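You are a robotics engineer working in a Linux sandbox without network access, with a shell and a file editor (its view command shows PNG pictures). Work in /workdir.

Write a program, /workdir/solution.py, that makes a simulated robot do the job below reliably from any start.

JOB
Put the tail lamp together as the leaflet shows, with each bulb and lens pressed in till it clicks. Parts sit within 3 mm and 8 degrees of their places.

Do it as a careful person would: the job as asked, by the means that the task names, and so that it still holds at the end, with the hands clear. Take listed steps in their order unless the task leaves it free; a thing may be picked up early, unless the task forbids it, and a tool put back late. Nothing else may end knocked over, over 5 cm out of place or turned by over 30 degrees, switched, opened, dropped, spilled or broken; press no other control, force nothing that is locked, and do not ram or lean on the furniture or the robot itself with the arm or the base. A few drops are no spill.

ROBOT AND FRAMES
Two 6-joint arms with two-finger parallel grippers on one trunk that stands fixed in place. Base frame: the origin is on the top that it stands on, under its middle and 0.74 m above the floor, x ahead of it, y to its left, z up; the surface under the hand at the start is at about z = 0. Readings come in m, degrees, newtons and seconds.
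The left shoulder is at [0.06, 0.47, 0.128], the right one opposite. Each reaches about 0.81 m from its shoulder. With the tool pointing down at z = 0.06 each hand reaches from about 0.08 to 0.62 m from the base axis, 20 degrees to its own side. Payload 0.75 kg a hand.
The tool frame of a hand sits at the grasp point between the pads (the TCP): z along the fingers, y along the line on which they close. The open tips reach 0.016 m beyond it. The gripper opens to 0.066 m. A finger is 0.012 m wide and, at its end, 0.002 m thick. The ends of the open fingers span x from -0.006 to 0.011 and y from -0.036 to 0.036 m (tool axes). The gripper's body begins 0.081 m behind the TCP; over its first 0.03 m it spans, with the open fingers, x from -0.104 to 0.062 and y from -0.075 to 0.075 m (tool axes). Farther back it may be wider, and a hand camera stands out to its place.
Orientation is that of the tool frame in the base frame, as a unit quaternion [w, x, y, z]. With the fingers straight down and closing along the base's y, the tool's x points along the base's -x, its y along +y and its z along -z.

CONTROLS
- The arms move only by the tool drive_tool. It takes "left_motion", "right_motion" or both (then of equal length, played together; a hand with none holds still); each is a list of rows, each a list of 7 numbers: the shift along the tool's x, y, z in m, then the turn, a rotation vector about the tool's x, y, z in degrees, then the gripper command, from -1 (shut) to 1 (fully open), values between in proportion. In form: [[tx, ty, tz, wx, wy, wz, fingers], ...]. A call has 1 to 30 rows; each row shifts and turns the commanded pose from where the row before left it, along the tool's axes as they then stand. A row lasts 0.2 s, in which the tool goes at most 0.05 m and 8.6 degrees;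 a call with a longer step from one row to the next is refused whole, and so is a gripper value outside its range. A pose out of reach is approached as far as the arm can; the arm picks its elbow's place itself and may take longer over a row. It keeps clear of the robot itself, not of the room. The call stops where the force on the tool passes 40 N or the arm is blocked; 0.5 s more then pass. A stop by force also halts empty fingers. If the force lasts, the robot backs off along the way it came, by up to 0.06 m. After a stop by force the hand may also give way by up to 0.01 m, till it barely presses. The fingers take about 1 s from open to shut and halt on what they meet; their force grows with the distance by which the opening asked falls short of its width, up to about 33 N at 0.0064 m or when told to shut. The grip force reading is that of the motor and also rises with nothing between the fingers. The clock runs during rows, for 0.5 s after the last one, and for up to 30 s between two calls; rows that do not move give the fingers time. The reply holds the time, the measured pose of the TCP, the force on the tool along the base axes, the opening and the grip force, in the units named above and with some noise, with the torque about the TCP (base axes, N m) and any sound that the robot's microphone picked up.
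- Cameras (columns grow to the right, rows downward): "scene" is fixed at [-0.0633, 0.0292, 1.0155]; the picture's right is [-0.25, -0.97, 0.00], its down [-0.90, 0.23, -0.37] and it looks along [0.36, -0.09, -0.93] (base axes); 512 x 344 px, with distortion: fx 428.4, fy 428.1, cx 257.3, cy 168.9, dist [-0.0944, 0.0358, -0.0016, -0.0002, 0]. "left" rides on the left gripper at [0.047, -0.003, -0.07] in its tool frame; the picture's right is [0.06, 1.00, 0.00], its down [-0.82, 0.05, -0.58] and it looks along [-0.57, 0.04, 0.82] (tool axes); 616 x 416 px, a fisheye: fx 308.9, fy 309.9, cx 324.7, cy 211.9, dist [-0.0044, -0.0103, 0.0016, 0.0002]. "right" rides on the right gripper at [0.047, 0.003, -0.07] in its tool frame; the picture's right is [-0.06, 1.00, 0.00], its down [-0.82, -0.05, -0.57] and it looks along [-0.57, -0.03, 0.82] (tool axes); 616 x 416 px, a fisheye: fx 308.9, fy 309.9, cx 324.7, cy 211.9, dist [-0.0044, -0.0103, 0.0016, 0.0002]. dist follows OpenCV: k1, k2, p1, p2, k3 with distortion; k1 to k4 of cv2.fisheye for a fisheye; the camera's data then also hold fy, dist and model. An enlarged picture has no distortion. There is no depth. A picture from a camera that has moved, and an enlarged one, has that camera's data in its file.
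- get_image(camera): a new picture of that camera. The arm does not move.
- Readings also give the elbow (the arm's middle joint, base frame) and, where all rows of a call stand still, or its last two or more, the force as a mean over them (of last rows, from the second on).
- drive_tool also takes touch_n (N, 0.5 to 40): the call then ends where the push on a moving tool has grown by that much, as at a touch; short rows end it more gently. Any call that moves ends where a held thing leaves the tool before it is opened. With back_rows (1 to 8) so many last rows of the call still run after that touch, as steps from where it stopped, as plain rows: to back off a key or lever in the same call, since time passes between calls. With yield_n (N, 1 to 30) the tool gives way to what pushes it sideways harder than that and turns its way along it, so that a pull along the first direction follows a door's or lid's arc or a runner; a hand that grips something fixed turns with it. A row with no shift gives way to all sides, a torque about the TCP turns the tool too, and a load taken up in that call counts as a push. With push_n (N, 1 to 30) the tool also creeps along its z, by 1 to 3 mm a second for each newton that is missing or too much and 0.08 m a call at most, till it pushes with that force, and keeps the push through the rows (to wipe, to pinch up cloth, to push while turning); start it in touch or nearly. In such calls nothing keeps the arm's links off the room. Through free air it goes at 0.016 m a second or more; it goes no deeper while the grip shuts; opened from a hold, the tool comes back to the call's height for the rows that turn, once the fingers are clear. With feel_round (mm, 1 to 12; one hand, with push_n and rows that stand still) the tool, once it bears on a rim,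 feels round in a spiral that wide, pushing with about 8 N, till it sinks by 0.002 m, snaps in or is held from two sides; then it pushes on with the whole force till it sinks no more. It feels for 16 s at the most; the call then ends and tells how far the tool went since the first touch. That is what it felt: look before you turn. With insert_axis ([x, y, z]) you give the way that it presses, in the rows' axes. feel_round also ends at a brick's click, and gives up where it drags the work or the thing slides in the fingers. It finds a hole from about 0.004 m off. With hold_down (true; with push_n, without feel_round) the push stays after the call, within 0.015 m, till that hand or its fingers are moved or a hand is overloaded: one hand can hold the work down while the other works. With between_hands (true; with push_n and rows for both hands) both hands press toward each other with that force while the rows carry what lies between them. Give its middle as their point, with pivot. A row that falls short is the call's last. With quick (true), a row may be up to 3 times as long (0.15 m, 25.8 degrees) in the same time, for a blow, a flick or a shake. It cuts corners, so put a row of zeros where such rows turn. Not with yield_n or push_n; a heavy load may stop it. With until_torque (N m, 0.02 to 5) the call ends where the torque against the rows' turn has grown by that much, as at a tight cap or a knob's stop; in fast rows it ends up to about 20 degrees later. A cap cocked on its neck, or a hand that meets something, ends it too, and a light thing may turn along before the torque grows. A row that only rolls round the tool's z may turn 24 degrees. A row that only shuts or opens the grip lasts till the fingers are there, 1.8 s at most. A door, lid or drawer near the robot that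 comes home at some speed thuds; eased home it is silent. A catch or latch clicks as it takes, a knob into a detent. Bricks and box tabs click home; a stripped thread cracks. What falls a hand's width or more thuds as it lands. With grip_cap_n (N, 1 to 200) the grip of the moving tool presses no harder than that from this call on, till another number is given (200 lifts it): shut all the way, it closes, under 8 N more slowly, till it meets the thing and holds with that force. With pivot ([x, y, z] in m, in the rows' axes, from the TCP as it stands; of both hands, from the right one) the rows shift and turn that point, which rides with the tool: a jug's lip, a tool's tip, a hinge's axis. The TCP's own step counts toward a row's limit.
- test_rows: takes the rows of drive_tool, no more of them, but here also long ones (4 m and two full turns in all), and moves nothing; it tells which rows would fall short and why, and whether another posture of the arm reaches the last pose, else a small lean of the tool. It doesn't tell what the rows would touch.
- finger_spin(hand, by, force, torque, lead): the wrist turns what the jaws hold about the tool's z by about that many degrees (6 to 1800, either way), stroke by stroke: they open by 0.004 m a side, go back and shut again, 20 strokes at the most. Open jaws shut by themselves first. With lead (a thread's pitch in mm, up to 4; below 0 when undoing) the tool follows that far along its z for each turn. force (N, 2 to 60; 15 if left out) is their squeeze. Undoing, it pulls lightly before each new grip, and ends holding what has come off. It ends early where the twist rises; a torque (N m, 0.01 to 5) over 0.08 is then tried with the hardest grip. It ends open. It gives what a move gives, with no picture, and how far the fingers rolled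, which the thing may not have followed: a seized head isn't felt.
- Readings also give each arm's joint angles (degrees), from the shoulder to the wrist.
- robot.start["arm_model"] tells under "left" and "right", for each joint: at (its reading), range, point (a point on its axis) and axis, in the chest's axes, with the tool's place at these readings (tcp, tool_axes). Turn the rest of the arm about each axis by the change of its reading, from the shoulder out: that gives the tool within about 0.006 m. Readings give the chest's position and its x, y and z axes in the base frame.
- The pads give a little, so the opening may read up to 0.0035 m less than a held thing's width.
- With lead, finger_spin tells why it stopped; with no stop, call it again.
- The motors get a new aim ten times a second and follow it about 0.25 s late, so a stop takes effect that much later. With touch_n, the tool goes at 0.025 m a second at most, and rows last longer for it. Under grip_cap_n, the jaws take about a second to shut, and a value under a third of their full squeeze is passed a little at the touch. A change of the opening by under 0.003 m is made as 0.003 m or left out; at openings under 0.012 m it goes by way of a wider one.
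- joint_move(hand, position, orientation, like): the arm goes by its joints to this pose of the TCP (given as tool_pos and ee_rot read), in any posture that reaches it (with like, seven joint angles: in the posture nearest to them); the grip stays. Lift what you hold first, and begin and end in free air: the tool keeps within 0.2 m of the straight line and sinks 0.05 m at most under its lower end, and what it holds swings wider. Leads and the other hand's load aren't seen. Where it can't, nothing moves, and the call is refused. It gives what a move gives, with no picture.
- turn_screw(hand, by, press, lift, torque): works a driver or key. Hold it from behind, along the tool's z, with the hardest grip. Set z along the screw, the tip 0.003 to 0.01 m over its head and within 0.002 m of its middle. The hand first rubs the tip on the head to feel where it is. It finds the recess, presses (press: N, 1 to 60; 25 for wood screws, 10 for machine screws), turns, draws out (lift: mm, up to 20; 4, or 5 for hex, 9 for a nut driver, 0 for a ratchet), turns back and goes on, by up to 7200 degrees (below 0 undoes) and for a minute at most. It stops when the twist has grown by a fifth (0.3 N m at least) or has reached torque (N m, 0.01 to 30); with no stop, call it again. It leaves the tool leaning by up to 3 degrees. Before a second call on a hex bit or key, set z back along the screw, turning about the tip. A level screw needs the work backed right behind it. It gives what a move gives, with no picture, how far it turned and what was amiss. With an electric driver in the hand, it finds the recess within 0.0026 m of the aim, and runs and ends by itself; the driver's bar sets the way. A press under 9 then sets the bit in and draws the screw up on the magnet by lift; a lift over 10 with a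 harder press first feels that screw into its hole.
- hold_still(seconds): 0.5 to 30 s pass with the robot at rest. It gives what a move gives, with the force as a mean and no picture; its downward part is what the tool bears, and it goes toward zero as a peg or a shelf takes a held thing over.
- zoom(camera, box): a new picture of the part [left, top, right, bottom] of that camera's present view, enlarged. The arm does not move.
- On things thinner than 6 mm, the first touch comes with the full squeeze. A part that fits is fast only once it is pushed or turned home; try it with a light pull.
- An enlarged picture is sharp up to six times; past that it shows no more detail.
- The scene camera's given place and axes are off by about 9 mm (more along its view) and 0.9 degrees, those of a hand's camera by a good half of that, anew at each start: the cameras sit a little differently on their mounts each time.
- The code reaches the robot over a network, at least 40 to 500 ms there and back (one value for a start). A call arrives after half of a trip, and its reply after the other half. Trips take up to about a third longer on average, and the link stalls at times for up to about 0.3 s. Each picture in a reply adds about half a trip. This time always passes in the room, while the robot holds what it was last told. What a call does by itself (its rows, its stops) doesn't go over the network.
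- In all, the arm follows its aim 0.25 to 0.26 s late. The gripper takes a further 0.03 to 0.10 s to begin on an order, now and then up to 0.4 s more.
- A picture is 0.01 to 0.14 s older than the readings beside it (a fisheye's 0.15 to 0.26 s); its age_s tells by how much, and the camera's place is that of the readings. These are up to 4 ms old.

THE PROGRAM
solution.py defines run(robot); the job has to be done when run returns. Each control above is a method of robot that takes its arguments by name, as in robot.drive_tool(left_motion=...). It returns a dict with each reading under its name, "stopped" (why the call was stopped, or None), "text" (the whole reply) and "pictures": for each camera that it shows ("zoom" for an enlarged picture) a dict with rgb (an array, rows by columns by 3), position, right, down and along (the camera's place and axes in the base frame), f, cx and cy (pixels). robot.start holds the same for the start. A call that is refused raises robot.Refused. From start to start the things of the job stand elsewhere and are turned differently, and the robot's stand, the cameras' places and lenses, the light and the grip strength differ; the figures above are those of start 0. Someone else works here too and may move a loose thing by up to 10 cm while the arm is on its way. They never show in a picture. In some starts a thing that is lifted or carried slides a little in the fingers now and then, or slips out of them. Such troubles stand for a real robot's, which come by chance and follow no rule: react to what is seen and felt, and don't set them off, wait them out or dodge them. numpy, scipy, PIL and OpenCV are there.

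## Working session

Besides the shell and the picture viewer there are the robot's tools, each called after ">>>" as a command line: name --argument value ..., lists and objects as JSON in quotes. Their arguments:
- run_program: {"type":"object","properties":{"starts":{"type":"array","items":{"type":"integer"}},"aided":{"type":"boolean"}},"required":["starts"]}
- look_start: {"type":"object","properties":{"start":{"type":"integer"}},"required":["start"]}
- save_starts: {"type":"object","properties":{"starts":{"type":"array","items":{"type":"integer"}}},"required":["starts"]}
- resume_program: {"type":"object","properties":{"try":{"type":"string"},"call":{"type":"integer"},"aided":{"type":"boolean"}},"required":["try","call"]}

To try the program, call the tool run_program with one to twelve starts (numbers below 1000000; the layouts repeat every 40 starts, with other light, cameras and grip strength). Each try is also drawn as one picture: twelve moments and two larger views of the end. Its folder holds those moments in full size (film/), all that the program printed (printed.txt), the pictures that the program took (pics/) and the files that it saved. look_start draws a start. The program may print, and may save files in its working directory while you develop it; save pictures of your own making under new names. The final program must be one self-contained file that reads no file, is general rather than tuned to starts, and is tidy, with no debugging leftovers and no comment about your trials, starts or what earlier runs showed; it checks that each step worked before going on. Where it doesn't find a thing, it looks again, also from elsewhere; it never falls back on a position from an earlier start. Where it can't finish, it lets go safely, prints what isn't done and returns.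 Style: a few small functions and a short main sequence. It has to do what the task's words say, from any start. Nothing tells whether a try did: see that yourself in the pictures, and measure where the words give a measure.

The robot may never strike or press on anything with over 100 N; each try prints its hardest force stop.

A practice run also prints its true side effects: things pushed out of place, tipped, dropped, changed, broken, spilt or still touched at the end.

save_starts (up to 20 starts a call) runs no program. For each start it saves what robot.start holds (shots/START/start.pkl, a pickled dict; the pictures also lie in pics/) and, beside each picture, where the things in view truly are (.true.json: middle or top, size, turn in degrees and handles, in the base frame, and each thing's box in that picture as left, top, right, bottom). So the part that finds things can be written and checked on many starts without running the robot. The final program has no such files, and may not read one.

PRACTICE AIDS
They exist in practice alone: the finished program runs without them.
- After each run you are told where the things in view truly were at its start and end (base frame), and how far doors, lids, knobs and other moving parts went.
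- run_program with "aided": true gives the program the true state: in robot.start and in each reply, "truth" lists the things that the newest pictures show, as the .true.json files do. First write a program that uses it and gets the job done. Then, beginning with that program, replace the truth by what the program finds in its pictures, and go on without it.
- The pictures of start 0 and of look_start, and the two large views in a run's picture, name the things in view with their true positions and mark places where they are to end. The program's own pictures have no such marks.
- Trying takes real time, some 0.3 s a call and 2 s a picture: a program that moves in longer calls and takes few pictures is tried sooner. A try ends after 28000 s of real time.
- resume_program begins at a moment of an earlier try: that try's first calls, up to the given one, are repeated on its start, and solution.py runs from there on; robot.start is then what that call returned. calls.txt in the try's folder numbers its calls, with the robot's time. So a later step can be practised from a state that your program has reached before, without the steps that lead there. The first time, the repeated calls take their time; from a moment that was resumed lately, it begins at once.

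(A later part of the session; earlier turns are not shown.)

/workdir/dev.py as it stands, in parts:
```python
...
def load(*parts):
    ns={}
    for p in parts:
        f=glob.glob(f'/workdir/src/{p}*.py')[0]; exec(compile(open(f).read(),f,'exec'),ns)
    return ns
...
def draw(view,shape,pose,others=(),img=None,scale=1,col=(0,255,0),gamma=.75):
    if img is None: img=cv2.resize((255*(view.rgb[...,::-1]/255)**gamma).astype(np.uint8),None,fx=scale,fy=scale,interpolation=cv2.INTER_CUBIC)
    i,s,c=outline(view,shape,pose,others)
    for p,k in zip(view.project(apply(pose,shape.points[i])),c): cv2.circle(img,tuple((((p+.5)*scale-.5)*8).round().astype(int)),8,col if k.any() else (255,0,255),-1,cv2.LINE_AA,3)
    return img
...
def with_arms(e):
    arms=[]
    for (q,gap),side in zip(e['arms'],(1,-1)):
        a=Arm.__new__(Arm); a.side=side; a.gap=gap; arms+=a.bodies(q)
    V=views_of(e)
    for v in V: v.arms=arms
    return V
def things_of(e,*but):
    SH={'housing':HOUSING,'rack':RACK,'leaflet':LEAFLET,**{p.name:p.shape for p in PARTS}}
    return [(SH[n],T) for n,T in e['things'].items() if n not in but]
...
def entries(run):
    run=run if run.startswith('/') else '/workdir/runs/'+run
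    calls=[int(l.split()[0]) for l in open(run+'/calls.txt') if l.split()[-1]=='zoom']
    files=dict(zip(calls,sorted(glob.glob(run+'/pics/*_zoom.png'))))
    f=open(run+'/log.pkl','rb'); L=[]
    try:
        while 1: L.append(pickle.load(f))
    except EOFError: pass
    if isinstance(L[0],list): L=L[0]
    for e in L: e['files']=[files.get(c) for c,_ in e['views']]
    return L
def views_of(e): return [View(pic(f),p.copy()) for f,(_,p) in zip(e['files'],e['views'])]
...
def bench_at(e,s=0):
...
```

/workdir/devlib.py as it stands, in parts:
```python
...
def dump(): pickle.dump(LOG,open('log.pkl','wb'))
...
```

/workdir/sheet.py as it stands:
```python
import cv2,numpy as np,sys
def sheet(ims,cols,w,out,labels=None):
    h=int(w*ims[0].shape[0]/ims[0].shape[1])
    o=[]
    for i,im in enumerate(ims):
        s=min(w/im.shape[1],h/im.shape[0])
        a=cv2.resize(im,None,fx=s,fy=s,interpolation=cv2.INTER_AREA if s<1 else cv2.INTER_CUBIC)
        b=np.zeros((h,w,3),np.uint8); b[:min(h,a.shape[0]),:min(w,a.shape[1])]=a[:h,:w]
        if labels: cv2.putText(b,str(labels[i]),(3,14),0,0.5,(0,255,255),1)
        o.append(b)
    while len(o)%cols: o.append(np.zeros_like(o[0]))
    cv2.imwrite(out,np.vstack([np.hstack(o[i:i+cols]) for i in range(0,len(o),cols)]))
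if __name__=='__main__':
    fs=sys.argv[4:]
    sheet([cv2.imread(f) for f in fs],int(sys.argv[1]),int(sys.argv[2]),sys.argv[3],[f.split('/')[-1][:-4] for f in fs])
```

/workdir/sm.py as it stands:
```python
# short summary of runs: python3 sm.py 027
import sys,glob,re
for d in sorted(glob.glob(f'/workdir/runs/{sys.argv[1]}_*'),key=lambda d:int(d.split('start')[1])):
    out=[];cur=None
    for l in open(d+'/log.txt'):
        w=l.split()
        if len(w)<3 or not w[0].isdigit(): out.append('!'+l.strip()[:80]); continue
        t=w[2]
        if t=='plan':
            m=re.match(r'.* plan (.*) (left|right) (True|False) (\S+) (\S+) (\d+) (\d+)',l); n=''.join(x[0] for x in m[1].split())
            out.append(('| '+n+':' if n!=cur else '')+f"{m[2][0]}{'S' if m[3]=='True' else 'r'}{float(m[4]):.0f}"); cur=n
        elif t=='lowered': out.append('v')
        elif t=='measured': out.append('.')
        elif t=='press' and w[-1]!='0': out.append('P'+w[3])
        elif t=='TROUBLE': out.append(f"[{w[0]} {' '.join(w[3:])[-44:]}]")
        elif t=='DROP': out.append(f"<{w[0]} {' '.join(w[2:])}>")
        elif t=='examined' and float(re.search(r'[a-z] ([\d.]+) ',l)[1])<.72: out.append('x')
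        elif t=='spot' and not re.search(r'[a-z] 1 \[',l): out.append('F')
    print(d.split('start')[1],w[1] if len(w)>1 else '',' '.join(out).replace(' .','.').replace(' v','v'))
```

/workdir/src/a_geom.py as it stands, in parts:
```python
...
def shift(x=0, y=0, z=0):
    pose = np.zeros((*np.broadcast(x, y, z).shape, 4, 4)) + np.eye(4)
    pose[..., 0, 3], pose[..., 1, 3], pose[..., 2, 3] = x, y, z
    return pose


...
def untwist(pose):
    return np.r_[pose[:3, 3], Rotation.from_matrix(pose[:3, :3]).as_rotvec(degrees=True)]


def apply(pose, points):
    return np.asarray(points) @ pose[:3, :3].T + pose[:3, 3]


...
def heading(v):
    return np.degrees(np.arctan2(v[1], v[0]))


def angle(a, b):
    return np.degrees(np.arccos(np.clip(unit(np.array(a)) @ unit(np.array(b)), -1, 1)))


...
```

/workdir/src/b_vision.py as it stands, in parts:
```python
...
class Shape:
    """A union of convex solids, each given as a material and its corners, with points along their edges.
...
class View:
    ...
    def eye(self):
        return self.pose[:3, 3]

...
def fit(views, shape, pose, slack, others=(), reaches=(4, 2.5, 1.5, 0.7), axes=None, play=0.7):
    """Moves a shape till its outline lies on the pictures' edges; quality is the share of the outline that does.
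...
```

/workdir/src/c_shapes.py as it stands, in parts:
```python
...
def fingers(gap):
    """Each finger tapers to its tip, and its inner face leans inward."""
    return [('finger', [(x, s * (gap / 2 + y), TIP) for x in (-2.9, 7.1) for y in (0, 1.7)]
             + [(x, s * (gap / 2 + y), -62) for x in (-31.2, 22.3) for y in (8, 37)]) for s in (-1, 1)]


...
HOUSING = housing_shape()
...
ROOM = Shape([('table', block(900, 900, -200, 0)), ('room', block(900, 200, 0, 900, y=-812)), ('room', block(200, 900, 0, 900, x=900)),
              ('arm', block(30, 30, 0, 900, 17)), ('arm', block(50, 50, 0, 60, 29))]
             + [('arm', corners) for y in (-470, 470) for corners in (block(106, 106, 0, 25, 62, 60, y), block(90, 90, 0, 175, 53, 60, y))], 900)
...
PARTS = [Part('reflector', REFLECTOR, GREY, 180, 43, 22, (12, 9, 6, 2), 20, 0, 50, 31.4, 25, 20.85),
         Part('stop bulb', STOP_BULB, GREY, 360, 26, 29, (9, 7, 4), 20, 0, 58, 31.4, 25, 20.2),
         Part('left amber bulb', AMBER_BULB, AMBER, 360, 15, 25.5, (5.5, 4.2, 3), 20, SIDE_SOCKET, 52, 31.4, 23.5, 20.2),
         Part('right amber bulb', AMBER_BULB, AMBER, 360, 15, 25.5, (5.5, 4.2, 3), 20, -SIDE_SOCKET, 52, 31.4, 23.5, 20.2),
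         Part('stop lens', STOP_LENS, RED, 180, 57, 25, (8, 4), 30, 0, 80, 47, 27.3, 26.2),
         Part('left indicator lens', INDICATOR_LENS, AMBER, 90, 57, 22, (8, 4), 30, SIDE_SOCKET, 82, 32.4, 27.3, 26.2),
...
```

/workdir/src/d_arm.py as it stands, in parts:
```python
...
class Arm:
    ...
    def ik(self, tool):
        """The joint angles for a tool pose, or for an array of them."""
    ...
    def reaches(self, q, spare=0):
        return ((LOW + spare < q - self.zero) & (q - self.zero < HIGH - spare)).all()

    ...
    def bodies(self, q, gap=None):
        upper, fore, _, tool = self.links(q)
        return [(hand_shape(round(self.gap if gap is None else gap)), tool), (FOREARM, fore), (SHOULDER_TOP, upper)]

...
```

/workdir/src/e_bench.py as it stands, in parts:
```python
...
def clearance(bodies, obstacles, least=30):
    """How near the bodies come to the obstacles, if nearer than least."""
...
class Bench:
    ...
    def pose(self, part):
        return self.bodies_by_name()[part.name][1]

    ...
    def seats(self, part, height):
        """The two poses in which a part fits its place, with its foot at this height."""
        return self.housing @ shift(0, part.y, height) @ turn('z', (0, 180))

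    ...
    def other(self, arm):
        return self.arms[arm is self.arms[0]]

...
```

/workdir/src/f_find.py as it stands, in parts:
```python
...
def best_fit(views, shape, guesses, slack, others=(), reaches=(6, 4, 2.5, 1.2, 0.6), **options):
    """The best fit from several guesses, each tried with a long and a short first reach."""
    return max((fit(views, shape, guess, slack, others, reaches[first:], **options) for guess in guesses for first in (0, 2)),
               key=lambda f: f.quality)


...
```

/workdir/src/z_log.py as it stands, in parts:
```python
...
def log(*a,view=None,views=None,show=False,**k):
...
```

```bash
cd /workdir; python3 sm.py 028 | cut -c1-1100
```

```text
5 834s x F F | r:lS2...v. | sb:lr27 lS28........v. P12 | lab:lS19...v. P12 | rab:lr29 rS28.....v. P12 | sl:rS0....v.....v. P16 | lil:rS6...v. P12 | ril:rS1...v. P16
7 546s | r:lS2....v. | sb:rr33 rS38....v. [166 ; the commanded pose is now the measured one] F P12 | lab:lr29 lS36. [234 ft amber bulb sits too far askew in the hand] [235 left amber bulb found no free way] [235 left amber bulb found no free way] [235 left amber bulb found no free way] [235 left amber bulb found no free way] [235 left amber bulb found no free way] [235 left amber bulb found no free way] [235 left amber bulb found no free way] [235 left amber bulb found no free way]
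8 2068s F F x F F x F | r:lr502 [105 reflector the fingers missed the reflector] x F [116 r found no way to take hold of the reflector] x F F x x x x F lr486 [159 ; the commanded pose is now the measured one] x F x x x x F x F F x F F x x lS3...v. x F | sb:lS23....v....v....v.. [330 the stop bulb sits too far askew in the hand] lS11......v....v...v....v..v..v. [442 stop bulb the stop bulb did not go in] lS24...v. P12 | lab:lS30...v. P12 | rab:lr40 lS20...v. P12 | sl:rS5...v. P20 | lil:rr8 lS2...v. P16 | ril:rS0... [745 ow the right indicator lens sits in the hand] rS0... [775 ow the right indicator lens sits in the hand] rS0... [805 ow the right indicator lens sits in the hand] rS0... [834 ow the right indicator lens sits in the hand] rS0....v. [868 ow the right indicator lens sits in the hand] rS0...v. [903 ow the right indicator lens sits in the hand] rS0.... [938 ow the right indicator lens sits in the hand] rS0.... [976 ow the right indicator lens sits in the hand] rS0...v. [1014 ow the right indicator lens sits in the hand] rS0... [1047 ow the right indicator lens sits in the ha
13 866s | r:lS2....v. | sb:lr34 lS30.......v. P12 | lab:lS25....v. P16 | rab:rr29 rS22......v. P12 | sl:rS6......v. P20 | lil:lS3.....v. P16 | ril:rS0...v. P16
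14 632s | r:lS2...v. | sb:lr27 lS27.....v. P12 | lab:lS19....v.....v. P8 | rab:rS26.. [267 ht amber bulb sits too far askew in the hand] rS33......v...v. [328 ht amber bulb sits too far askew in the hand] [330 right amber bulb found no free way] [331 right amber bulb found no free way] [331 right amber bulb found no free way] [331 right amber bulb found no free way] [331 right amber bulb found no free way] [331 right amber bulb found no free way] [331 right amber bulb found no free way] [331 right amber bulb found no free way]
15 1106s | r:lS8...v..v....v..v...v...v. [155 reflector the reflector did not go in] lS8...v. | sb:rr53 rS29....v. P12 | lab:lr41 lS15.......v. P16 | rab:lr45 lr28 rS20...v. P24 | sl:rS0....v. P20 | lil:rS25...v. P16 | ril:rS1.....v. P12
16 863s | r:lS2...v. | sb:rS24.....v. P8 | lab:lS26......v. P12 | rab:lr30 rr28 rS20....v. P8 | sl:rS0...v. P20 | lil:rS4....v. P12 | ril:rS1...v. P20
17 1438s F x | r:lr32 lS2.....v...v...v. | sb:lr29 lS15...v. P12 | lab:lS17...v. [282 ber bulb the left amber bulb did not snap in] F P8 | rab:lS25.. [325 ht amber bulb sits too far askew in the hand] lS24...... [375 ht amber bulb sits too far askew in the hand] lS20.......v...v.....v.. [479 ht amber bulb sits too far askew in the hand] lS24......v.....v.... [580 ht amber bulb sits too far askew in the hand] lS20... [616 ht amber bulb sits too far askew in the hand] lr35 rS19 [663 ; the commanded pose is now the measured one] rS27......v.. [716 ht amber bulb sits too far askew in the hand] [718 right amber bulb found no free way] [719 right amber bulb found no free way]
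19 2532s x F | r:lS6......v.....v.....v. [176 reflector the reflector is not in its place] x F rr19 rS2....v..v..v. | sb:lS30.... [303 the stop bulb sits too far askew in the hand] x F x lS20......v. P12 | lab:lS28.. [415 ft amber bulb sits too far askew in the hand] x F lr28 rS20......v. P12 | rab:rr39 rS18...v. P12 | sl:rS0....v. P20 | lil:rS0......v. P16 | ril:rS0.......v. [768 ens the right indicator lens did not snap in] F lS3...... [816 ndicator lens sits too far askew in the hand] lS2......v...v..v....v...v...v. [949  lens the right indicator lens did not go in] lS2.......v..v.....v.....v...v..v. [1106  lens the right indicator lens did not go in] lS2......v... [1178 ndicator lens sits too far askew in the hand] lS2.......v....v. P20
20 1350s | r:lS2....v. | sb:lS22...v. [145 stop bulb the stop bulb is not in its place] F x F F F lS16...v. P12 | lab:lr39 lS20...v. P12 | rab:lr29 rS41 [314 right amber bulb found no free way] lS19......v.....v...v.... [430 ht amber bulb sits too far askew in the hand] lS20...v. P12 | sl:rS0...v. P20 | lil:rS12. [544 ndicator lens sits too far askew in the hand] lS0.......v. P16 | ril:rS0......v. P16
21 1321s | r:lr24 lS2...v. | sb:lS23.....v. P12 | lab:lr44 lS19...v. P8 | rab:lS27......v.....v...v.... [331 ht amber bulb sits too far askew in the hand] lS19....v...v. P12 | sl:rS0.....v...v...v...v...v....v. [504 stop lens the stop lens did not go in] rS0...v. P20 | lil:rS5.....v. P20 | ril:rS0...v.....v....v....v...v. P20
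22 1178s F | r:lS3...v. | sb:lS26...v. P12 | lab:lS20.....v. P12 | rab:lr35 lr29 rS20......v. P12 | sl:rS27....v...v..v...v..v. [394 stop lens the stop lens did not snap in] F lS1....v. P28 | lil:rS6...v. P20 | ril:rS2....v. [532 the right indicator lens is not in its place] F [542 the right indicator lens is not in its place] F [552 the right indicator lens is not in its place] F [563 the right indicator lens is not in its place] F [573 the right indicator lens is not in its place] F [583 the right indicator lens is not in its place] F [594 the right indicator lens is not in its place] F [605 the right indicator lens is not in its place] x F [616 the right indicator lens is not in its place] F [626 the right indicator lens is not in its place]
```

```bash
cd /workdir && cat > lw.sh <<'E'
# usage: lw.sh run from to
awk -v a=$2 -v b=$3 '$1>=a && $1<=b' runs/$1/log.txt | grep -v " calibrated \|s housing \| mount \|head pan\|stops so far${4:+\|$4}" | sed 's/^\([0-9]*\) [0-9]*s/\1/; s/left \|right //; s/ *\[ */[/g; s/ *\]/]/g' | tr -s ' ' | cut -c1-${W:-190}
E
sh lw.sh 028_start21 405 462; echo; sh lw.sh 028_start15 88 118
```

```text
405 pregrasp stop lens 0.93 0.92[0.9 -0.4 0.4 -0.1 -0.2 0.2]
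409 gripped stop lens 56.0 33.2[-0.2 0.2 0.1 -0.2 -0.1 -0.1]
413 trued 0[-0. -0. 0. 0. 0. -0.]
414 trued 0.73[0.1 0.8 0.2 0.1 0.1 -0.2]
414 measured stop lens 0.83[-0.2 -0.1 -0.5 0.3 0.2 -0.4][-1.8 0. 78.9 0.3 -0.6 -179.9] TRUE[313. 30. 102.] -90.0 0[0.079, 0.125]
417 trued 0[-0. -0. 0. 0. 0. -0.]
418 trued 0.74[1. 0.3 0.9 -0. 0. -0.1]
418 measured stop lens 0.82[0.2 0.1 0.1 0.1 -0.3 0.1][-0.6 -0.3 80.3 -0.3 -0.4 -179.9] TRUE[315. 30. 103.] -90.0 0[0.08, 0.127]
423 trued 0[-0. -0. 0. 0. 0. -0.]
424 trued 0.67[2.1 -0.6 1.9 -0.2 -0.1 0.1]
424 measured stop lens 0.82[-0.2 0.5 0. -0.1 0.4 0.1][0.3 -1.5 49.7 0.8 0.1 -179.9] TRUE[315. 29. 72.] -90.0 0[0.049, 0.096]
426 trued 0[-0. -0. 0. 0. 0. -0.]
427 trued 0.48[0.1 0.9 -1.5 0.2 -0. -0.3]
427 measured stop lens 0.73[-1.1 3.5 2.6 1.7 0.2 0.5][0.8 -3.6 54.2 0.5 -2.5 -179.3] TRUE[315. 30. 74.] -90.0 0[0.051, 0.098]
430 trued 0[-0. -0. 0. 0. 0. -0.]
431 trued 0.41[0.3 0.7 -0.8 0. -0.1 -0.4]
431 measured stop lens 0.71[-0.1 0.5 0.2 -0.1 -0.2 -0.1][-0.2 -0.4 50.7 0.5 -0.1 179.9] TRUE[314. 33. 71.] -90.0 2[0.046, 0.096]
432 lowered[4.0, 7.1, 14.3][0.9 -1.2 8.8]
433 trued 0[-0. -0. 0. 0. 0. -0.]
434 trued 0.44[0.5 0.4 -1. -0. -0.1 -0.2]
434 measured stop lens 0.73[0.7 2.3 -0. 4. -0.5 -0.][0.2 -3.5 36.1 0.6 5.6 179.8] TRUE[315. 33. 56.] -90.0 3[0.03, 0.082]
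440 trued 0[-0. -0. 0. 0. 0. -0.]
441 trued 0.46[1.3 0.6 -0.1 -0. -0.1 -0.1]
441 measured stop lens 0.71[0.1 -0.8 -0.1 0.6 0. 0.3][-0.2 1.1 52.6 0.1 -0.8 -179.8] TRUE[314. 35. 73.] -91.0 1[0.049, 0.096]
444 trued 0[-0. -0. 0. 0. 0. -0.]
445 trued 0.44[2.1 0.7 0.6 -0.1 -0. 0.2]
445 measured stop lens 0.7[-0. -0.6 -0.3 0.1 0.1 -0.1][-0.4 0.1 50.2 0.1 0.1 179.7] TRUE[314. 34. 71.] -91.0 1[0.047, 0.095]
446 lowered[-0.6, 0.0, 11.7][1. 0. 8.9]
447 trued 0[-0. -0. 0. 0. 0. -0.]
448 trued 0.44[1.8 0.9 0.4 0.1 -0. 0.1]
448 measured stop lens 0.72[0.3 0.8 -1.3 2. 0.8 -0.8][0.7 -0.8 34.9 -1.5 2.4 179.2] TRUE[315. 34. 57.] -91.0 3[0.032, 0.083]
454 trued 0[-0. -0. 0. 0. 0. -0.]
455 trued 0.42[1.3 0.4 0.1 -0.1 -0.1 -0.1]
455 measured stop lens 0.68[-0.6 1.1 2.1 2.6 -1.1 0.6][1.7 -0.3 55.6 -1.5 -3.7 -179.2] TRUE[316. 34. 76.] -90.0 1[0.051, 0.1]
460 trued 0[-0. -0. 0. 0. 0. -0.]
461 trued 0.41[0.9 0.4 -0.5 -0. -0. -0.1]
461 measured stop lens 0.66[-0.2 0.4 0. -0.1 0.4 0.1][1.2 -0.4 51.6 -0.8 -0.1 179.9] TRUE[315. 34. 72.] -91.0 2[0.047, 0.097]
462 lowered[0.8, 2.2, 11.8][1.1 -0.9 4.1]

89 trued 0.87[0.1 -0.1 0.7 0. -0.2 -0.1]
90 trued 0.69[1.3 0.8 1.3 0.2 -0.1 -0.1]
90 measured reflector 0.88[1.2 2. -1.1 0.2 -0.5 0.4][0.9 1.7 47.7 0.6 -0.5 0.1] TRUE[216. -68. 60.] 90.0 1[0.047, 0.074]
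92 trued 0.91[-0.5 -0. 0.2 0.3 -0.2 -0.2]
93 trued 0.63[1.9 1. 1.6 0.2 -0.2 -0.2]
93 measured reflector 0.89[0.6 0.3 0.4 -0. 0.1 0.1][0.6 0. 36.3 0. -0.1 -0.] TRUE[216. -70. 49.] 90.0 0[0.036, 0.062]
94 lowered[0.2, -2.7, 4.1][0.4 0.5 -2.8]
95 trued 0.91[-0.3 -0.5 0.4 0.2 -0.3 -0.1]
96 trued 0.45[-1. -0. -1. 0.1 0. 0.1]
96 measured reflector 0.8[2.8 1.1 2.6 0.1 -0.3 -0.5][3.2 1.6 24.7 0.5 -0.4 -0.5] TRUE[215. -69. 34.] 90.0 0[0.021, 0.048]
99 trued 0.77[-0.4 -0.3 0.4 0.3 -0.1 -0.1]
100 trued 0.55[-0.9 -0.5 -1.3 -0.1 0.1 0.]
100 measured reflector 0.77[0.3 0.3 0.8 0. -0.1 0.3][0.3 0.6 36. 0.3 -0.2 0.] TRUE[212. -71. 45.] 90.0 0[0.032, 0.058]
101 lowered[-0.6, -1.9, 12.1][1.8 -3.7 9.]
102 trued 0.83[-0.8 -0.6 0. 0.2 -0.3 -0.1]
103 trued 0.55[-0.6 -0.4 -1.2 0. 0.1 0.1]
103 measured reflector 0.81[-2.5 2.7 -1.6 3.3 1. 0.7][-0.7 -1.1 32.3 2.1 0.4 0.8] TRUE[214. -75. 43.] 90.0 3[0.028, 0.059]
109 trued 0.87[-0.4 -0.4 0.6 0.1 -0.3 -0.2]
110 trued 0.56[-0.2 -0.2 -0.9 0.1 -0. -0.1]
110 measured reflector 0.79[-0.9 1.9 -0.8 0.8 0.7 -0.][-0. 1.6 36.2 0.9 0.5 -0.1] TRUE[215. -73. 48.] 89.0 2[0.033, 0.062]
112 trued 0.9[-0.3 -0.2 0.8 -0. -0.4 -0.1]
113 trued 0.57[-0.1 -0.3 -0.9 -0. 0.1 -0.]
113 measured reflector 0.76[0.8 0.3 1.1 1.1 -0.7 -0.7][1.9 0.2 35. 1.1 -0.8 -0.6] TRUE[216. -75. 46.] 90.0 1[0.032, 0.06]
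118 trued 0.86[-0.4 -0.5 0.5 0.1 -0.3 -0.2]
```

```bash
cd /workdir && cat > t41.py <<'E'
import os; os.environ['PARTS']='a b c d e f g h'
from dev import *
ims=[]
for spec in sys.argv[1:]:
  run,want=spec.split(':'); want=want.split(',')
  for e in entries(run):
    if e['line'].split()[0] in want and e['tag'][0]=='trued':
        v=with_arms(e)[0]; im=draw(v,HOUSING,e['pose'],v.arms+things_of(e,'housing')); print(e['line'],im.shape,v.eye.round())
        ims.append(cv2.resize(im,(500,500)))
while len(ims)%3: ims.append(0*ims[0])
cv2.imwrite('v/a.png',np.vstack([np.hstack(ims[i:i+3]) for i in range(0,len(ims),3)]))
E
python3 t41.py 028_start21:423,424,427 028_start15:93,96,100
```

```text
423 874s trued 0 [-0. -0.  0.  0.  0. -0.] (616, 616, 3) [301. -16. 148.]
424 874s trued 0.67 [ 2.1 -0.6  1.9 -0.2 -0.1  0.1] (616, 616, 3) [355. 229. 172.]
427 878s trued 0.48 [ 0.1  0.9 -1.5  0.2 -0.  -0.3] (616, 616, 3) [355. 229. 172.]
93 229s trued 0.63 [ 1.9  1.   1.6  0.2 -0.2 -0.2] (616, 616, 3) [ 301. -241.  146.]
96 233s trued 0.45 [-1.  -0.  -1.   0.1  0.   0.1] (616, 616, 3) [ 301. -241.  146.]
100 238s trued 0.55 [-0.9 -0.5 -1.3 -0.1  0.1  0. ] (616, 616, 3) [ 301. -241.  146.]
```

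View /workdir/v/a.png

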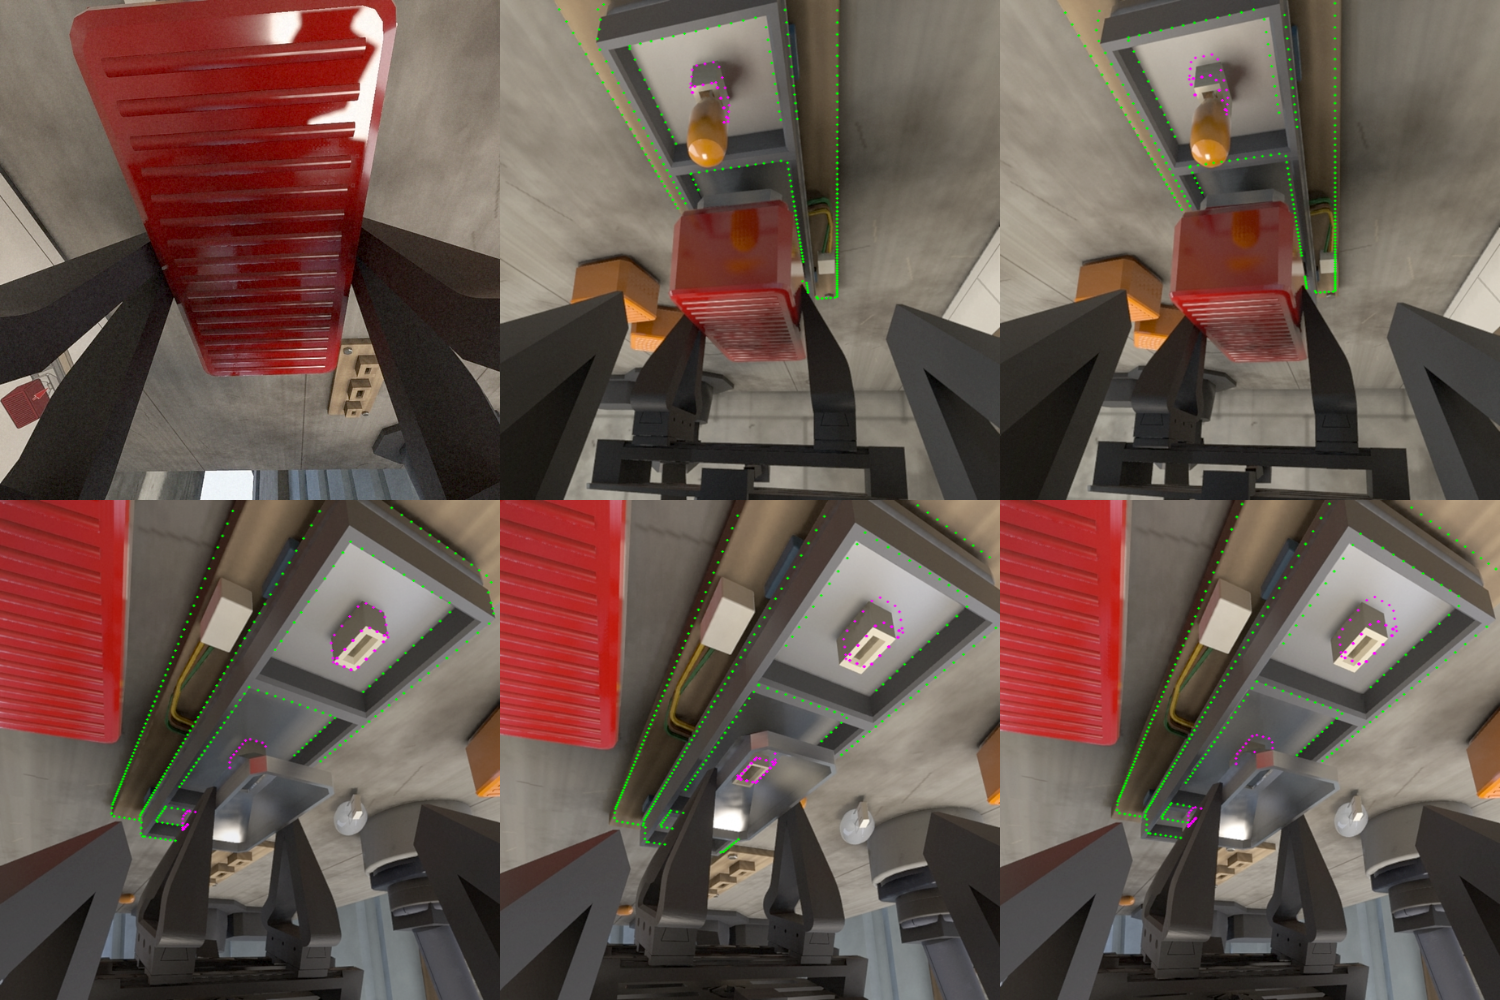

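```bash
cd /workdir && cat > t42.py <<'E'
import os; os.environ['PARTS']='a b c d e f g h'
from dev import *
for run in sorted(glob.glob(f'runs/{sys.argv[1]}_*')):
    L=entries('/workdir/'+run)
    for i,e in enumerate(L):
        if e['tag'][0]=='TROUBLE' and 'askew' in e['line']:
            m=[x for x in L[:i] if x['tag'][0]=='measured'][-1]; p=[x for x in L[:i] if x['tag'][0]=='plan'][-1]
            part=[x for x in PARTS if x.name==m['tag'][1]][0]; b=bench_at(m,3); a=b.arms[p['tag'][2]=='right']
            hold=inv(m['pose'])@a.tool; del b.things[part.name]
            goal=min(b.seats(part,part.release),key=lambda s:norm(s-m['pose'])); q=a.ik(goal@hold)
            o=b.other(a); obs={'room':[(ROOM,np.eye(4))],'other':o.bodies(o.q),**{n:[t] for n,t in b.things.items()}}
            c={n:round(clearance(a.bodies(q),t),1) for n,t in obs.items()}
            print(run[9:],e['line'][:4],part.name[-10:],'lean',p['tag'][7],round(angle((goal@hold)[:3,2],(0,0,-1))),'q',(q-a.zero).round(),a.reaches(q),{n:float(x) for n,x in c.items() if x<1},untwist(inv(goal)@m['pose'])[3:].round(),round(m['tag'][2],2))
E
python3 t42.py 028
```

```text
start14 267  amber bulb lean 60 61 q [  43.   20.  123.  105.   41. -137.] True {'stop lens': -2.6} [1. 0. 1.] 0.87
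start14 328  amber bulb lean 60 52 q [  63.   13.  127. -149.   14.  -23.] False {} [-2.  4. -5.] 0.74
start17 325  amber bulb lean 55 58 q [ 62.  27. 108.  94.  32.  53.] True {'housing': -4.2, 'stop bulb': -6.4} [  3.  -0. -36.] 0.72
start17 375  amber bulb lean 50 52 q [ 67.  25. 107.  87.  20.  66.] True {'housing': -1.6, 'reflector': 0.0, 'stop bulb': 0.3, 'left amber bulb': -1.9} [  2.   2. -16.] 0.83
start17 479  amber bulb lean 45 46 q [ 61.  74.  11.  42. 111.  72.] False {'other': -4.9, 'stop lens': -3.8} [ 4. -2. 24.] 0.76
start17 580  amber bulb lean 50 58 q [  56.   50.   64.   55.   82. -114.] True {'stop lens': -4.6} [ 4. -4. -1.] 0.58
start17 616  amber bulb lean 40 42 q [ 64.  72.  11.  32. 122.  60.] False {'stop lens': -3.4, 'reflector': -0.9} [-0.  0. 34.] 0.85
start17 716  amber bulb lean 55 50 q [  53.   44.   68.   36.  103. -135.] True {'other': -4.1} [  1.  -1. -17.] 0.61
start19 303  stop bulb lean 65 66 q [  58.   24.  119.  117.   45. -145.] True {'housing': -1.1, 'reflector': 0.1} [-1.  0. -1.] 0.84
start19 415  amber bulb lean 70 70 q [  79.   15.  143. -150.   53.  165.] False {} [ -3.   1. -27.] 0.73
start19 816  cator lens lean 15 9 q [ 74.  56.  32.   3.  87. -19.] True {'other': -1.0} [-1. -0. -0.] 0.65
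start19 1178 cator lens lean 15 6 q [ 74.  61.  22.   1.  94. -17.] False {'other': -3.1} [5. 1. 0.] 0.7
start20 430  amber bulb lean 55 63 q [  45.   59.   46.   63.   88. -106.] True {'left indicator lens': -5.8} [ 5. -6.  1.] 0.66
start20 544  cator lens lean 20 20 q [ 64.  53.  37.  10.  70. -30.] True {} [-0. -1. -0.] 0.8
start21 331  amber bulb lean 55 49 q [ 57.  30.  93.  65.  23. -82.] True {'other': 0.6} [-3. -2. -4.] 0.63
start7 234  amber bulb lean 65 70 q [  81.   19.  134. -120.   55.  159.] False {} [  6.   1. -20.] 0.79
start8 330  stop bulb lean 45 54 q [  48.   74.   11.   44.  128. -119.] False {} [ 1. -6. 23.] 0.71
```

```bash
cd /workdir && cat > mlib.py <<'E'
import os; os.environ['PARTS']='a b c d e f g h'; os.environ['OMP_NUM_THREADS']=os.environ['OPENBLAS_NUM_THREADS']='1'
from dev import *
cv2.setNumThreads(1)
NS['log']=lambda *a,**k:None
def cases(run):
    L=entries('/workdir/runs/'+run); T={e['views'][0][0]:e for e in L if e['tag'][0]=='trued'}; plan=None
    for e in L:
        if e['tag'][0]=='plan': plan=e
        if e['tag'][0]=='measured':
            e['raw']=[T[c] for c,_ in e['views']]; e['plan']=plan; e['run']=run; e['part']=[p for p in PARTS if p.name==e['tag'][1]][0]; yield e
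def error(e,pose):
    part=e['part']; H=e['things']['housing']; c=apply(inv(H)@pose,part.shape.middle)
    th=np.r_[np.round((H[:2,3]-(15,30))/50)*50+(15,30),0]
    T=[t for t in e['true'] if part.name.replace('left ','').replace('right ','') in t['name']]
    if not T: return None
    t=min(T,key=lambda t:norm(np.array(t['centre'])*1000-th-c))
    if norm(np.array(t['centre'])*1000-th-c)>15: return None
    yaw=(heading((inv(H)@pose)[:,1])-t['yaw']+90)%180-90
    return np.r_[c-(np.array(t['centre'])*1000-th),yaw,angle(pose[:3,2],(0,0,1))-t['tilt']]
def raw_views(e):
    b=bench_at(e,3); h=b.arms[e['plan']['tag'][2]=='right']; V=[]
    for r,a in zip(e['raw'],(h,b.other(h))):
        v=views_of(r)[0]; o=b.other(a); v.arms=[(Shape(fingers(a.gap),99),a.tool),*o.bodies(o.q)]; V.append(v)
    return b,V
E
cat > t43.py <<'E'
from mlib import *
R={}
for run in sorted(glob.glob(f'runs/{sys.argv[1]}_*')):
    for e in cases(run[5:]):
        x=error(e,e['pose'])
        if x is not None: R.setdefault(e['part'].name.replace('left ','').replace('right ',''),[]).append((*x,min(r['tag'][1] for r in e['raw'][1:] or e['raw']),e['raw'][0]['tag'][1],e['tag'][2]))
for k,r in R.items():
    r=np.array(r); lat=norm(r[:,:2],axis=1)
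    for name,m in (('watcher>.6',r[:,5]>.6),('watcher<.6',r[:,5]<=.6)):
        if m.any(): print(k,name,m.sum(),'lat',np.percentile(lat[m],(50,90,100)),'z',np.percentile(abs(r[m,2]),(50,90,100)),'yaw',np.percentile(abs(r[m,3]),(50,90,100)),'own q',np.percentile(r[m,6],(10,50)),'q',np.percentile(r[m,7],(10,50)))
E
python3 t43.py 028; python3 t43.py 020
```

```text
reflector watcher>.6 48 lat [0.45 0.78 1.47] z [0.57 0.97 1.94] yaw [0.11 0.33 0.57] own q [0.81 0.87] q [0.84 0.88]
reflector watcher<.6 51 lat [3.47 5.87 8.56] z [1.86 5.13 7.46] yaw [0.29 2.43 4.59] own q [0.55 0.84] q [0.59 0.76]
stop bulb watcher>.6 65 lat [0.5  1.25 3.37] z [0.36 0.96 1.82] yaw [ 0.91  6.71 38.03] own q [0.74 0.78] q [0.73 0.84]
stop bulb watcher<.6 47 lat [1.36 3.39 4.12] z [0.51 3.5  4.36] yaw [ 2.32 20.5  42.64] own q [0.63 0.75] q [0.67 0.72]
amber bulb watcher>.6 122 lat [0.59 2.68 4.84] z [0.48 1.01 3.59] yaw [ 1.13  6.96 47.15] own q [0.48 0.69] q [0.78 0.85]
amber bulb watcher<.6 92 lat [ 2.88  7.43 10.45] z [1.76 4.69 7.12] yaw [ 3.21 21.11 49.29] own q [0.71 0.81] q [0.63 0.77]
stop lens watcher>.6 27 lat [0.63 1.69 2.07] z [0.38 1.04 1.53] yaw [0.2  0.41 0.5 ] own q [0.   0.45] q [0.78 0.81]
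stop lens watcher<.6 58 lat [2.7  5.18 7.32] z [1.16 2.81 3.35] yaw [0.42 1.21 2.41] own q [0. 0.] q [0.64 0.69]
indicator lens watcher>.6 89 lat [0.58 1.2  1.96] z [0.37 0.95 4.32] yaw [0.3  0.66 1.06] own q [0.51 0.65] q [0.57 0.84]
indicator lens watcher<.6 128 lat [3.3  6.85 9.13] z [0.76 2.47 4.8 ] yaw [0.38 1.21 3.6 ] own q [0. 0.] q [0.67 0.74]
reflector watcher>.6 48 lat [0.44 0.92 1.7 ] z [0.52 0.86 1.21] yaw [0.15 0.35 0.51] own q [0.83 0.87] q [0.89 0.92]
stop bulb watcher>.6 48 lat [0.51 0.97 1.87] z [0.33 1.33 4.99] yaw [ 1.35  9.34 33.55] own q [0.7  0.79] q [0.77 0.83]
amber bulb watcher>.6 116 lat [0.78 4.65 7.65] z [0.51 6.62 9.31] yaw [ 1.2   3.77 16.75] own q [0.55 0.67] q [0.8  0.85]
amber bulb watcher<.6 26 lat [3.44 4.79 4.98] z [3.67 4.55 5.64] yaw [2.   3.85 7.1 ] own q [0.83 0.91] q [0.77 0.82]
stop lens watcher>.6 47 lat [1.2  3.84 4.21] z [0.82 2.72 3.04] yaw [0.14 0.42 0.79] own q [0.68 0.77] q [0.81 0.86]
stop lens watcher<.6 49 lat [1.78 2.83 3.42] z [0.5  0.96 1.67] yaw [0.15 0.34 0.9 ] own q [0. 0.] q [0.85 0.88]
indicator lens watcher>.6 69 lat [0.72 1.53 2.85] z [0.38 0.85 1.61] yaw [0.24 0.56 0.87] own q [0.62 0.75] q [0.84 0.88]
indicator lens watcher<.6 48 lat [1.45 2.33 3.  ] z [0.33 0.75 1.42] yaw [0.26 0.76 1.06] own q [0. 0.] q [0.87 0.9 ]
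```

```bash
cd /workdir && cat > t44.py <<'E'
from mlib import *
from multiprocessing import Pool
def variants(b,v):
    oth=b.bodies('housing'); ax=shift(*apply(v.pose,(0,0,80))); H=b.housing; out=[]
    for f in (lambda:fit([v],HOUSING,H,np.array([1.5]*3+[.4]*3),oth,(3,1.5,.7),ax),
              lambda:best_fit([v],HOUSING,[H],np.array([3]*3+[.6]*3),oth,axes=ax),
              lambda:best_fit([v],HOUSING,[H],np.array([4]*3+[.8]*3),oth,(10,6,4,2.5,1.2,.6),axes=ax),
              lambda:best_fit([v],HOUSING,[shift(*v.pose[:3,:2]@o)@H for o in ((0,0),(4,0),(-4,0),(0,4),(0,-4))],np.array([2.5]*3+[.6]*3),oth,(4,2.5,2.5,1.2,.6),axes=ax)):
        t=time.time(); r=f(); out.append((r.quality,time.time()-t,*untwist(inv(ax)@r.pose@inv(H)@ax)))
    return out
def job(run):
    R=[]; last=None;n=0
    for e in cases(run):
        n=n+1 if e['plan'] is last else 0; last=e['plan']
        if n not in (0,2,3): continue
        b,V=raw_views(e)
        for k,v in enumerate(V): R.append((run,e['line'][:4],e['part'].name,k,n,np.array(variants(b,v))))
    return R
if __name__=='__main__':
    R=sum(Pool(2).map(job,['028_start21','028_start17','028_start19','028_start15'],1),[]); pickle.dump(R,open('tr.pkl','wb'))
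    for k in (0,1):
        A=np.array([r[5] for r in R if r[3]==k and r[5][:,0].max()>0]); best=A[np.arange(len(A)),A[:,:,0].argmax(1)]
        print('view',k,len(A),'best q',np.percentile(best[:,0],(2,10,50)),'corr',np.percentile(norm(best[:,2:5],axis=1),(50,90,100)),np.percentile(norm(best[:,5:],axis=1),(50,90,100)))
        for j in range(4): print(j,'time',A[:,j,1].mean().round(2),'miss',np.mean(A[:,j,0]<best[:,0]-.06).round(3))
E
timeout 570 python3 t44.py
```

```text
view 0 100 best q [0.15 0.26 0.72] corr [1.57 5.12 8.31] [0.32 0.5  0.72]
0 time 0.07 miss 0.28
1 time 0.23 miss 0.15
2 time 0.37 miss 0.14
3 time 0.93 miss 0.0
view 1 118 best q [0.17 0.21 0.65] corr [2.74 4.65 6.94] [0.34 0.51 0.69]
0 time 0.08 miss 0.364
1 time 0.27 miss 0.085
2 time 0.5 miss 0.017
3 time 1.17 miss 0.008
```

```bash
cd /workdir && python3 - <<'E'
import pickle,numpy as np
np.set_printoptions(precision=1,suppress=True,linewidth=170)
R=pickle.load(open('tr.pkl','rb'))
for r in R:
    A=r[5]; b=A[:,0].argmax()
    if 0<A[b,0]<.52 : print(r[0][4:],r[1],r[2][-12:],r[3],r[4],(A[:,0]*100).round(),A[b,2:])
E
```

```text
start21 535  stop lens 0 3 [ 0.  0.  0. 38.] [-3.6  0.2 -0.5  0.1 -0.   0.2]
start21 626  dicator lens 0 2 [39. 46. 48. 47.] [ 0.   0.  -2.  -0.   0.3 -0.1]
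start19 91 2 reflector 0 0 [35. 43. 47. 48.] [-2.1  0.8 -3.  -0.1  0.1  0.1]
start19 91 2 reflector 1 0 [23. 25. 26. 26.] [-0.8  0.   4.4 -0.1  0.1  0.2]
start19 100  reflector 1 2 [14. 15. 15. 16.] [ 3.1 -2.2 -0.6  0.2 -0.   0.1]
start19 106  reflector 1 3 [26. 27. 26. 29.] [ 0.3  0.9  3.5 -0.2 -0.  -0.1]
start19 225  reflector 0 0 [20. 22. 23. 24.] [-3.8 -0.8 -1.1 -0.1  0.   0.1]
start19 225  reflector 1 0 [28. 29. 29. 30.] [-0.5  0.3 -0.9 -0.4 -0.1 -0.4]
start19 234  reflector 0 2 [35. 43. 38. 45.] [-1.9 -1.1 -1.5 -0.1 -0.2 -0.2]
start19 234  reflector 1 2 [18. 22. 20. 24.] [ 0.   0.6 -4.7 -0.1 -0.1 -0.3]
start19 238  reflector 0 3 [23. 24. 33. 33.] [-0.7 -3.1 -1.6 -0.3  0.   0.4]
start19 238  reflector 1 3 [27. 28. 30. 29.] [ 1.7  1.1  1.  -0.1 -0.1  0. ]
start19 287  stop bulb 0 0 [21. 25. 31. 34.] [-0.7  0.5  6.6 -0.3  0.2  0.2]
start19 287  stop bulb 1 0 [29. 29. 30. 32.] [-3.8  0.1  0.7 -0.  -0.1 -0.1]
start19 297  stop bulb 0 2 [24. 27. 33. 41.] [-0.   0.9  3.3  0.1  0.   0.2]
start19 297  stop bulb 1 2 [25. 29. 30. 31.] [-3.8 -0.3 -3.4  0.   0.   0. ]
start19 303  stop bulb 0 3 [17. 18. 28. 34.] [ 2.8 -0.   3.3 -0.1 -0.1  0.1]
start19 303  stop bulb 1 3 [32. 37. 43. 43.] [-2.   2.2 -2.1 -0.2  0.3  0.2]
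start19 348  stop bulb 0 0 [21. 24. 25. 27.] [-4.   1.4 -1.1 -0.1 -0.1  0.5]
start19 348  stop bulb 1 0 [24. 28. 30. 28.] [ 0.7 -1.5  0.1  0.  -0.5 -0.4]
start19 357  stop bulb 0 2 [32. 36. 33. 36.] [-0.5 -0.5  1.1  0.2 -0.2 -0.2]
start19 357  stop bulb 1 2 [26. 27. 25. 26.] [ 0.4 -1.   0.9 -0.1  0.   0.6]
start19 363  stop bulb 0 3 [30. 31. 32. 31.] [ 0.3 -1.3  0.9  0.1  0.  -0.1]
start19 363  stop bulb 1 3 [25. 24. 26. 26.] [ 1.4 -2.1  2.   0.1 -0.2  0.3]
start19 409  t amber bulb 0 0 [28. 30. 30. 32.] [-5.   0.6  0.   0.1 -0.1  0.2]
start19 409  t amber bulb 1 0 [32. 38. 36. 42.] [-3.2 -0.4  0.1 -0.  -0.  -0.1]
start19 474  t amber bulb 0 0 [26. 30. 33. 31.] [ 0.9 -2.1 -0.9 -0.4 -0.  -0.1]
start19 474  t amber bulb 1 0 [22. 23. 22. 22.] [-1.7  0.1  1.6 -0.4 -0.1 -0.1]
start19 484  t amber bulb 0 2 [19. 25. 34. 34.] [-2.3  0.8  7.9  0.2  0.1  0.1]
start19 484  t amber bulb 1 2 [19. 19. 19. 19.] [ 0.9  1.  -0.4 -0.   0.2 -0. ]
start19 490  t amber bulb 0 3 [31. 31. 31. 34.] [ 0.7  1.7  5.8  0.1 -0.1 -0.1]
start19 490  t amber bulb 1 3 [13. 15. 17. 17.] [-0.6 -1.1  0.7 -0.2  0.  -0. ]
start19 559  t amber bulb 0 0 [22. 25. 26. 26.] [-0.6  1.1 -2.5  0.1 -0.3  0.2]
start19 559  t amber bulb 1 0 [31. 40. 37. 37.] [ 2.4 -0.1 -1.6  0.1  0.   0.1]
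start19 568  t amber bulb 0 2 [17. 17. 18. 23.] [-5.6 -0.5  1.   0.2 -0.1 -0.3]
start19 568  t amber bulb 1 2 [27. 37. 38. 36.] [-2.4  0.1  2.  -0.1  0.4 -0.1]
start19 571  t amber bulb 0 3 [20. 24. 22. 23.] [-1.5 -1.1 -1.4 -0.   0.1  0.4]
start19 571  t amber bulb 1 3 [28. 33. 33. 35.] [-0.7  1.5 -4.6  0.1  0.1  0.1]
start19 603  stop lens 0 0 [ 7. 15. 22. 24.] [ 5.1 -0.3  0.4 -0.  -0.   0.1]
start19 603  stop lens 1 0 [24. 25. 25. 26.] [ 3.1 -1.7  0.1  0.1  0.1  0.1]
start19 613  stop lens 1 2 [19. 19. 24. 25.] [ 2.2  0.3 -3.4  0.   0.1 -0. ]
start19 619  stop lens 1 3 [20. 19. 21. 24.] [-0.2  3.4 -3.9  0.1  0.1  0.1]
start19 657  dicator lens 0 0 [ 6. 11. 15. 12.] [-0.9 -1.8  0.4 -0.1 -0.2 -0.1]
start19 657  dicator lens 1 0 [15. 18. 19. 20.] [-0.7  0.6 -1.8  0.   0.1  0.1]
start19 667  dicator lens 0 2 [ 7. 11.  8. 14.] [-5.4  1.5 -0.5  0.1 -0.2 -0.3]
start19 667  dicator lens 1 2 [17. 19. 21. 20.] [-1.9  1.5  2.9  0.   0.1 -0.2]
start19 673  dicator lens 0 3 [27.  8.  9. 27.] [ 0.7 -0.7 -1.7 -0.  -0.1  0.1]
start19 673  dicator lens 1 3 [15. 22. 23. 22.] [-1.8 -0.1  1.  -0.4  0.   0.2]
start19 720  dicator lens 1 0 [ 0.  0.  0. 25.] [-0.3 -1.3  4.  -0.1 -0.   0.1]
start19 728  dicator lens 0 2 [ 8.  8.  8. 10.] [ 3.9 -0.6  0.7 -0.  -0.1  0.1]
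start19 728  dicator lens 1 2 [19. 20. 19. 22.] [-0.2 -0.2 -0.1  0.2 -0.2 -0. ]
start19 732  dicator lens 0 3 [10.  9. 16. 15.] [-0.7  2.7  0.6  0.1 -0.1  0.2]
start19 732  dicator lens 1 3 [10. 11. 12. 17.] [ 3.4 -4.  -0.6 -0.1 -0.1  0.3]
start19 792  dicator lens 1 0 [20. 26. 27. 38.] [ 1.8  2.4  3.5 -0.1 -0.  -0. ]
start19 802  dicator lens 1 2 [18. 18. 19. 21.] [ 3.6  0.5 -1.8 -0.2  0.1 -0.3]
start19 807  dicator lens 1 3 [12. 14. 14. 15.] [ 0.1 -0.7 -2.6  0.1 -0.2  0.3]
start19 845  dicator lens 0 0 [19. 25. 25. 26.] [-5.9 -0.5  1.2 -0.  -0.  -0. ]
start19 845  dicator lens 1 0 [22. 23. 24. 27.] [-4.3 -1.8  2.1 -0.2 -0.2  0.4]
start19 856  dicator lens 1 2 [12. 14. 18. 18.] [-1.3 -2.  -4.5 -0.2 -0.1  0.5]
start19 862  dicator lens 1 3 [13. 14. 16. 18.] [-1.9 -2.1 -3.7  0.1  0.2  0. ]
start19 977  dicator lens 1 0 [22. 24. 24. 26.] [-2.1 -1.1 -2.7  0.2  0.2  0. ]
start19 988  dicator lens 0 2 [10. 16. 18. 25.] [-5.3 -0.7  0.3  0.   0.1 -0. ]
start19 988  dicator lens 1 2 [17. 22. 22. 21.] [ 0.3  1.4  2.   0.3  0.2 -0. ]
start19 994  dicator lens 1 3 [18. 20. 18. 21.] [ 0.2 -0.2 -4.8  0.   0.1 -0.2]
start19 1135 dicator lens 0 0 [30. 46. 46. 47.] [-2.9  2.2 -4.1 -0.   0.1  0.1]
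start19 1135 dicator lens 1 0 [24. 27. 27. 29.] [ 0.8  0.7  1.   0.2 -0.1  0.6]
start19 1147 dicator lens 1 2 [14. 19. 21. 21.] [-4.5 -0.1  1.9 -0.  -0.1  0.1]
start19 1153 dicator lens 1 3 [16. 17. 18. 20.] [ 0.3  0.7  2.   0.2 -0.  -0.3]
start19 1206 dicator lens 0 0 [43. 48. 48. 50.] [ 1.9  3.6 -4.2 -0.   0.   0.1]
start19 1206 dicator lens 1 0 [24. 24. 29. 27.] [-0.2  1.1  0.8 -0.  -0.1 -0.4]
start19 1216 dicator lens 0 2 [35. 37. 38. 46.] [-4.3  1.  -0.1  0.1  0.2  0.2]
start19 1216 dicator lens 1 2 [23. 28. 28. 26.] [-0.2  2.2  1.6 -0.1 -0.1 -0.2]
start19 1222 dicator lens 1 3 [24. 24. 27. 25.] [ 0.1  0.8  1.7 -0.   0.  -0.3]
```

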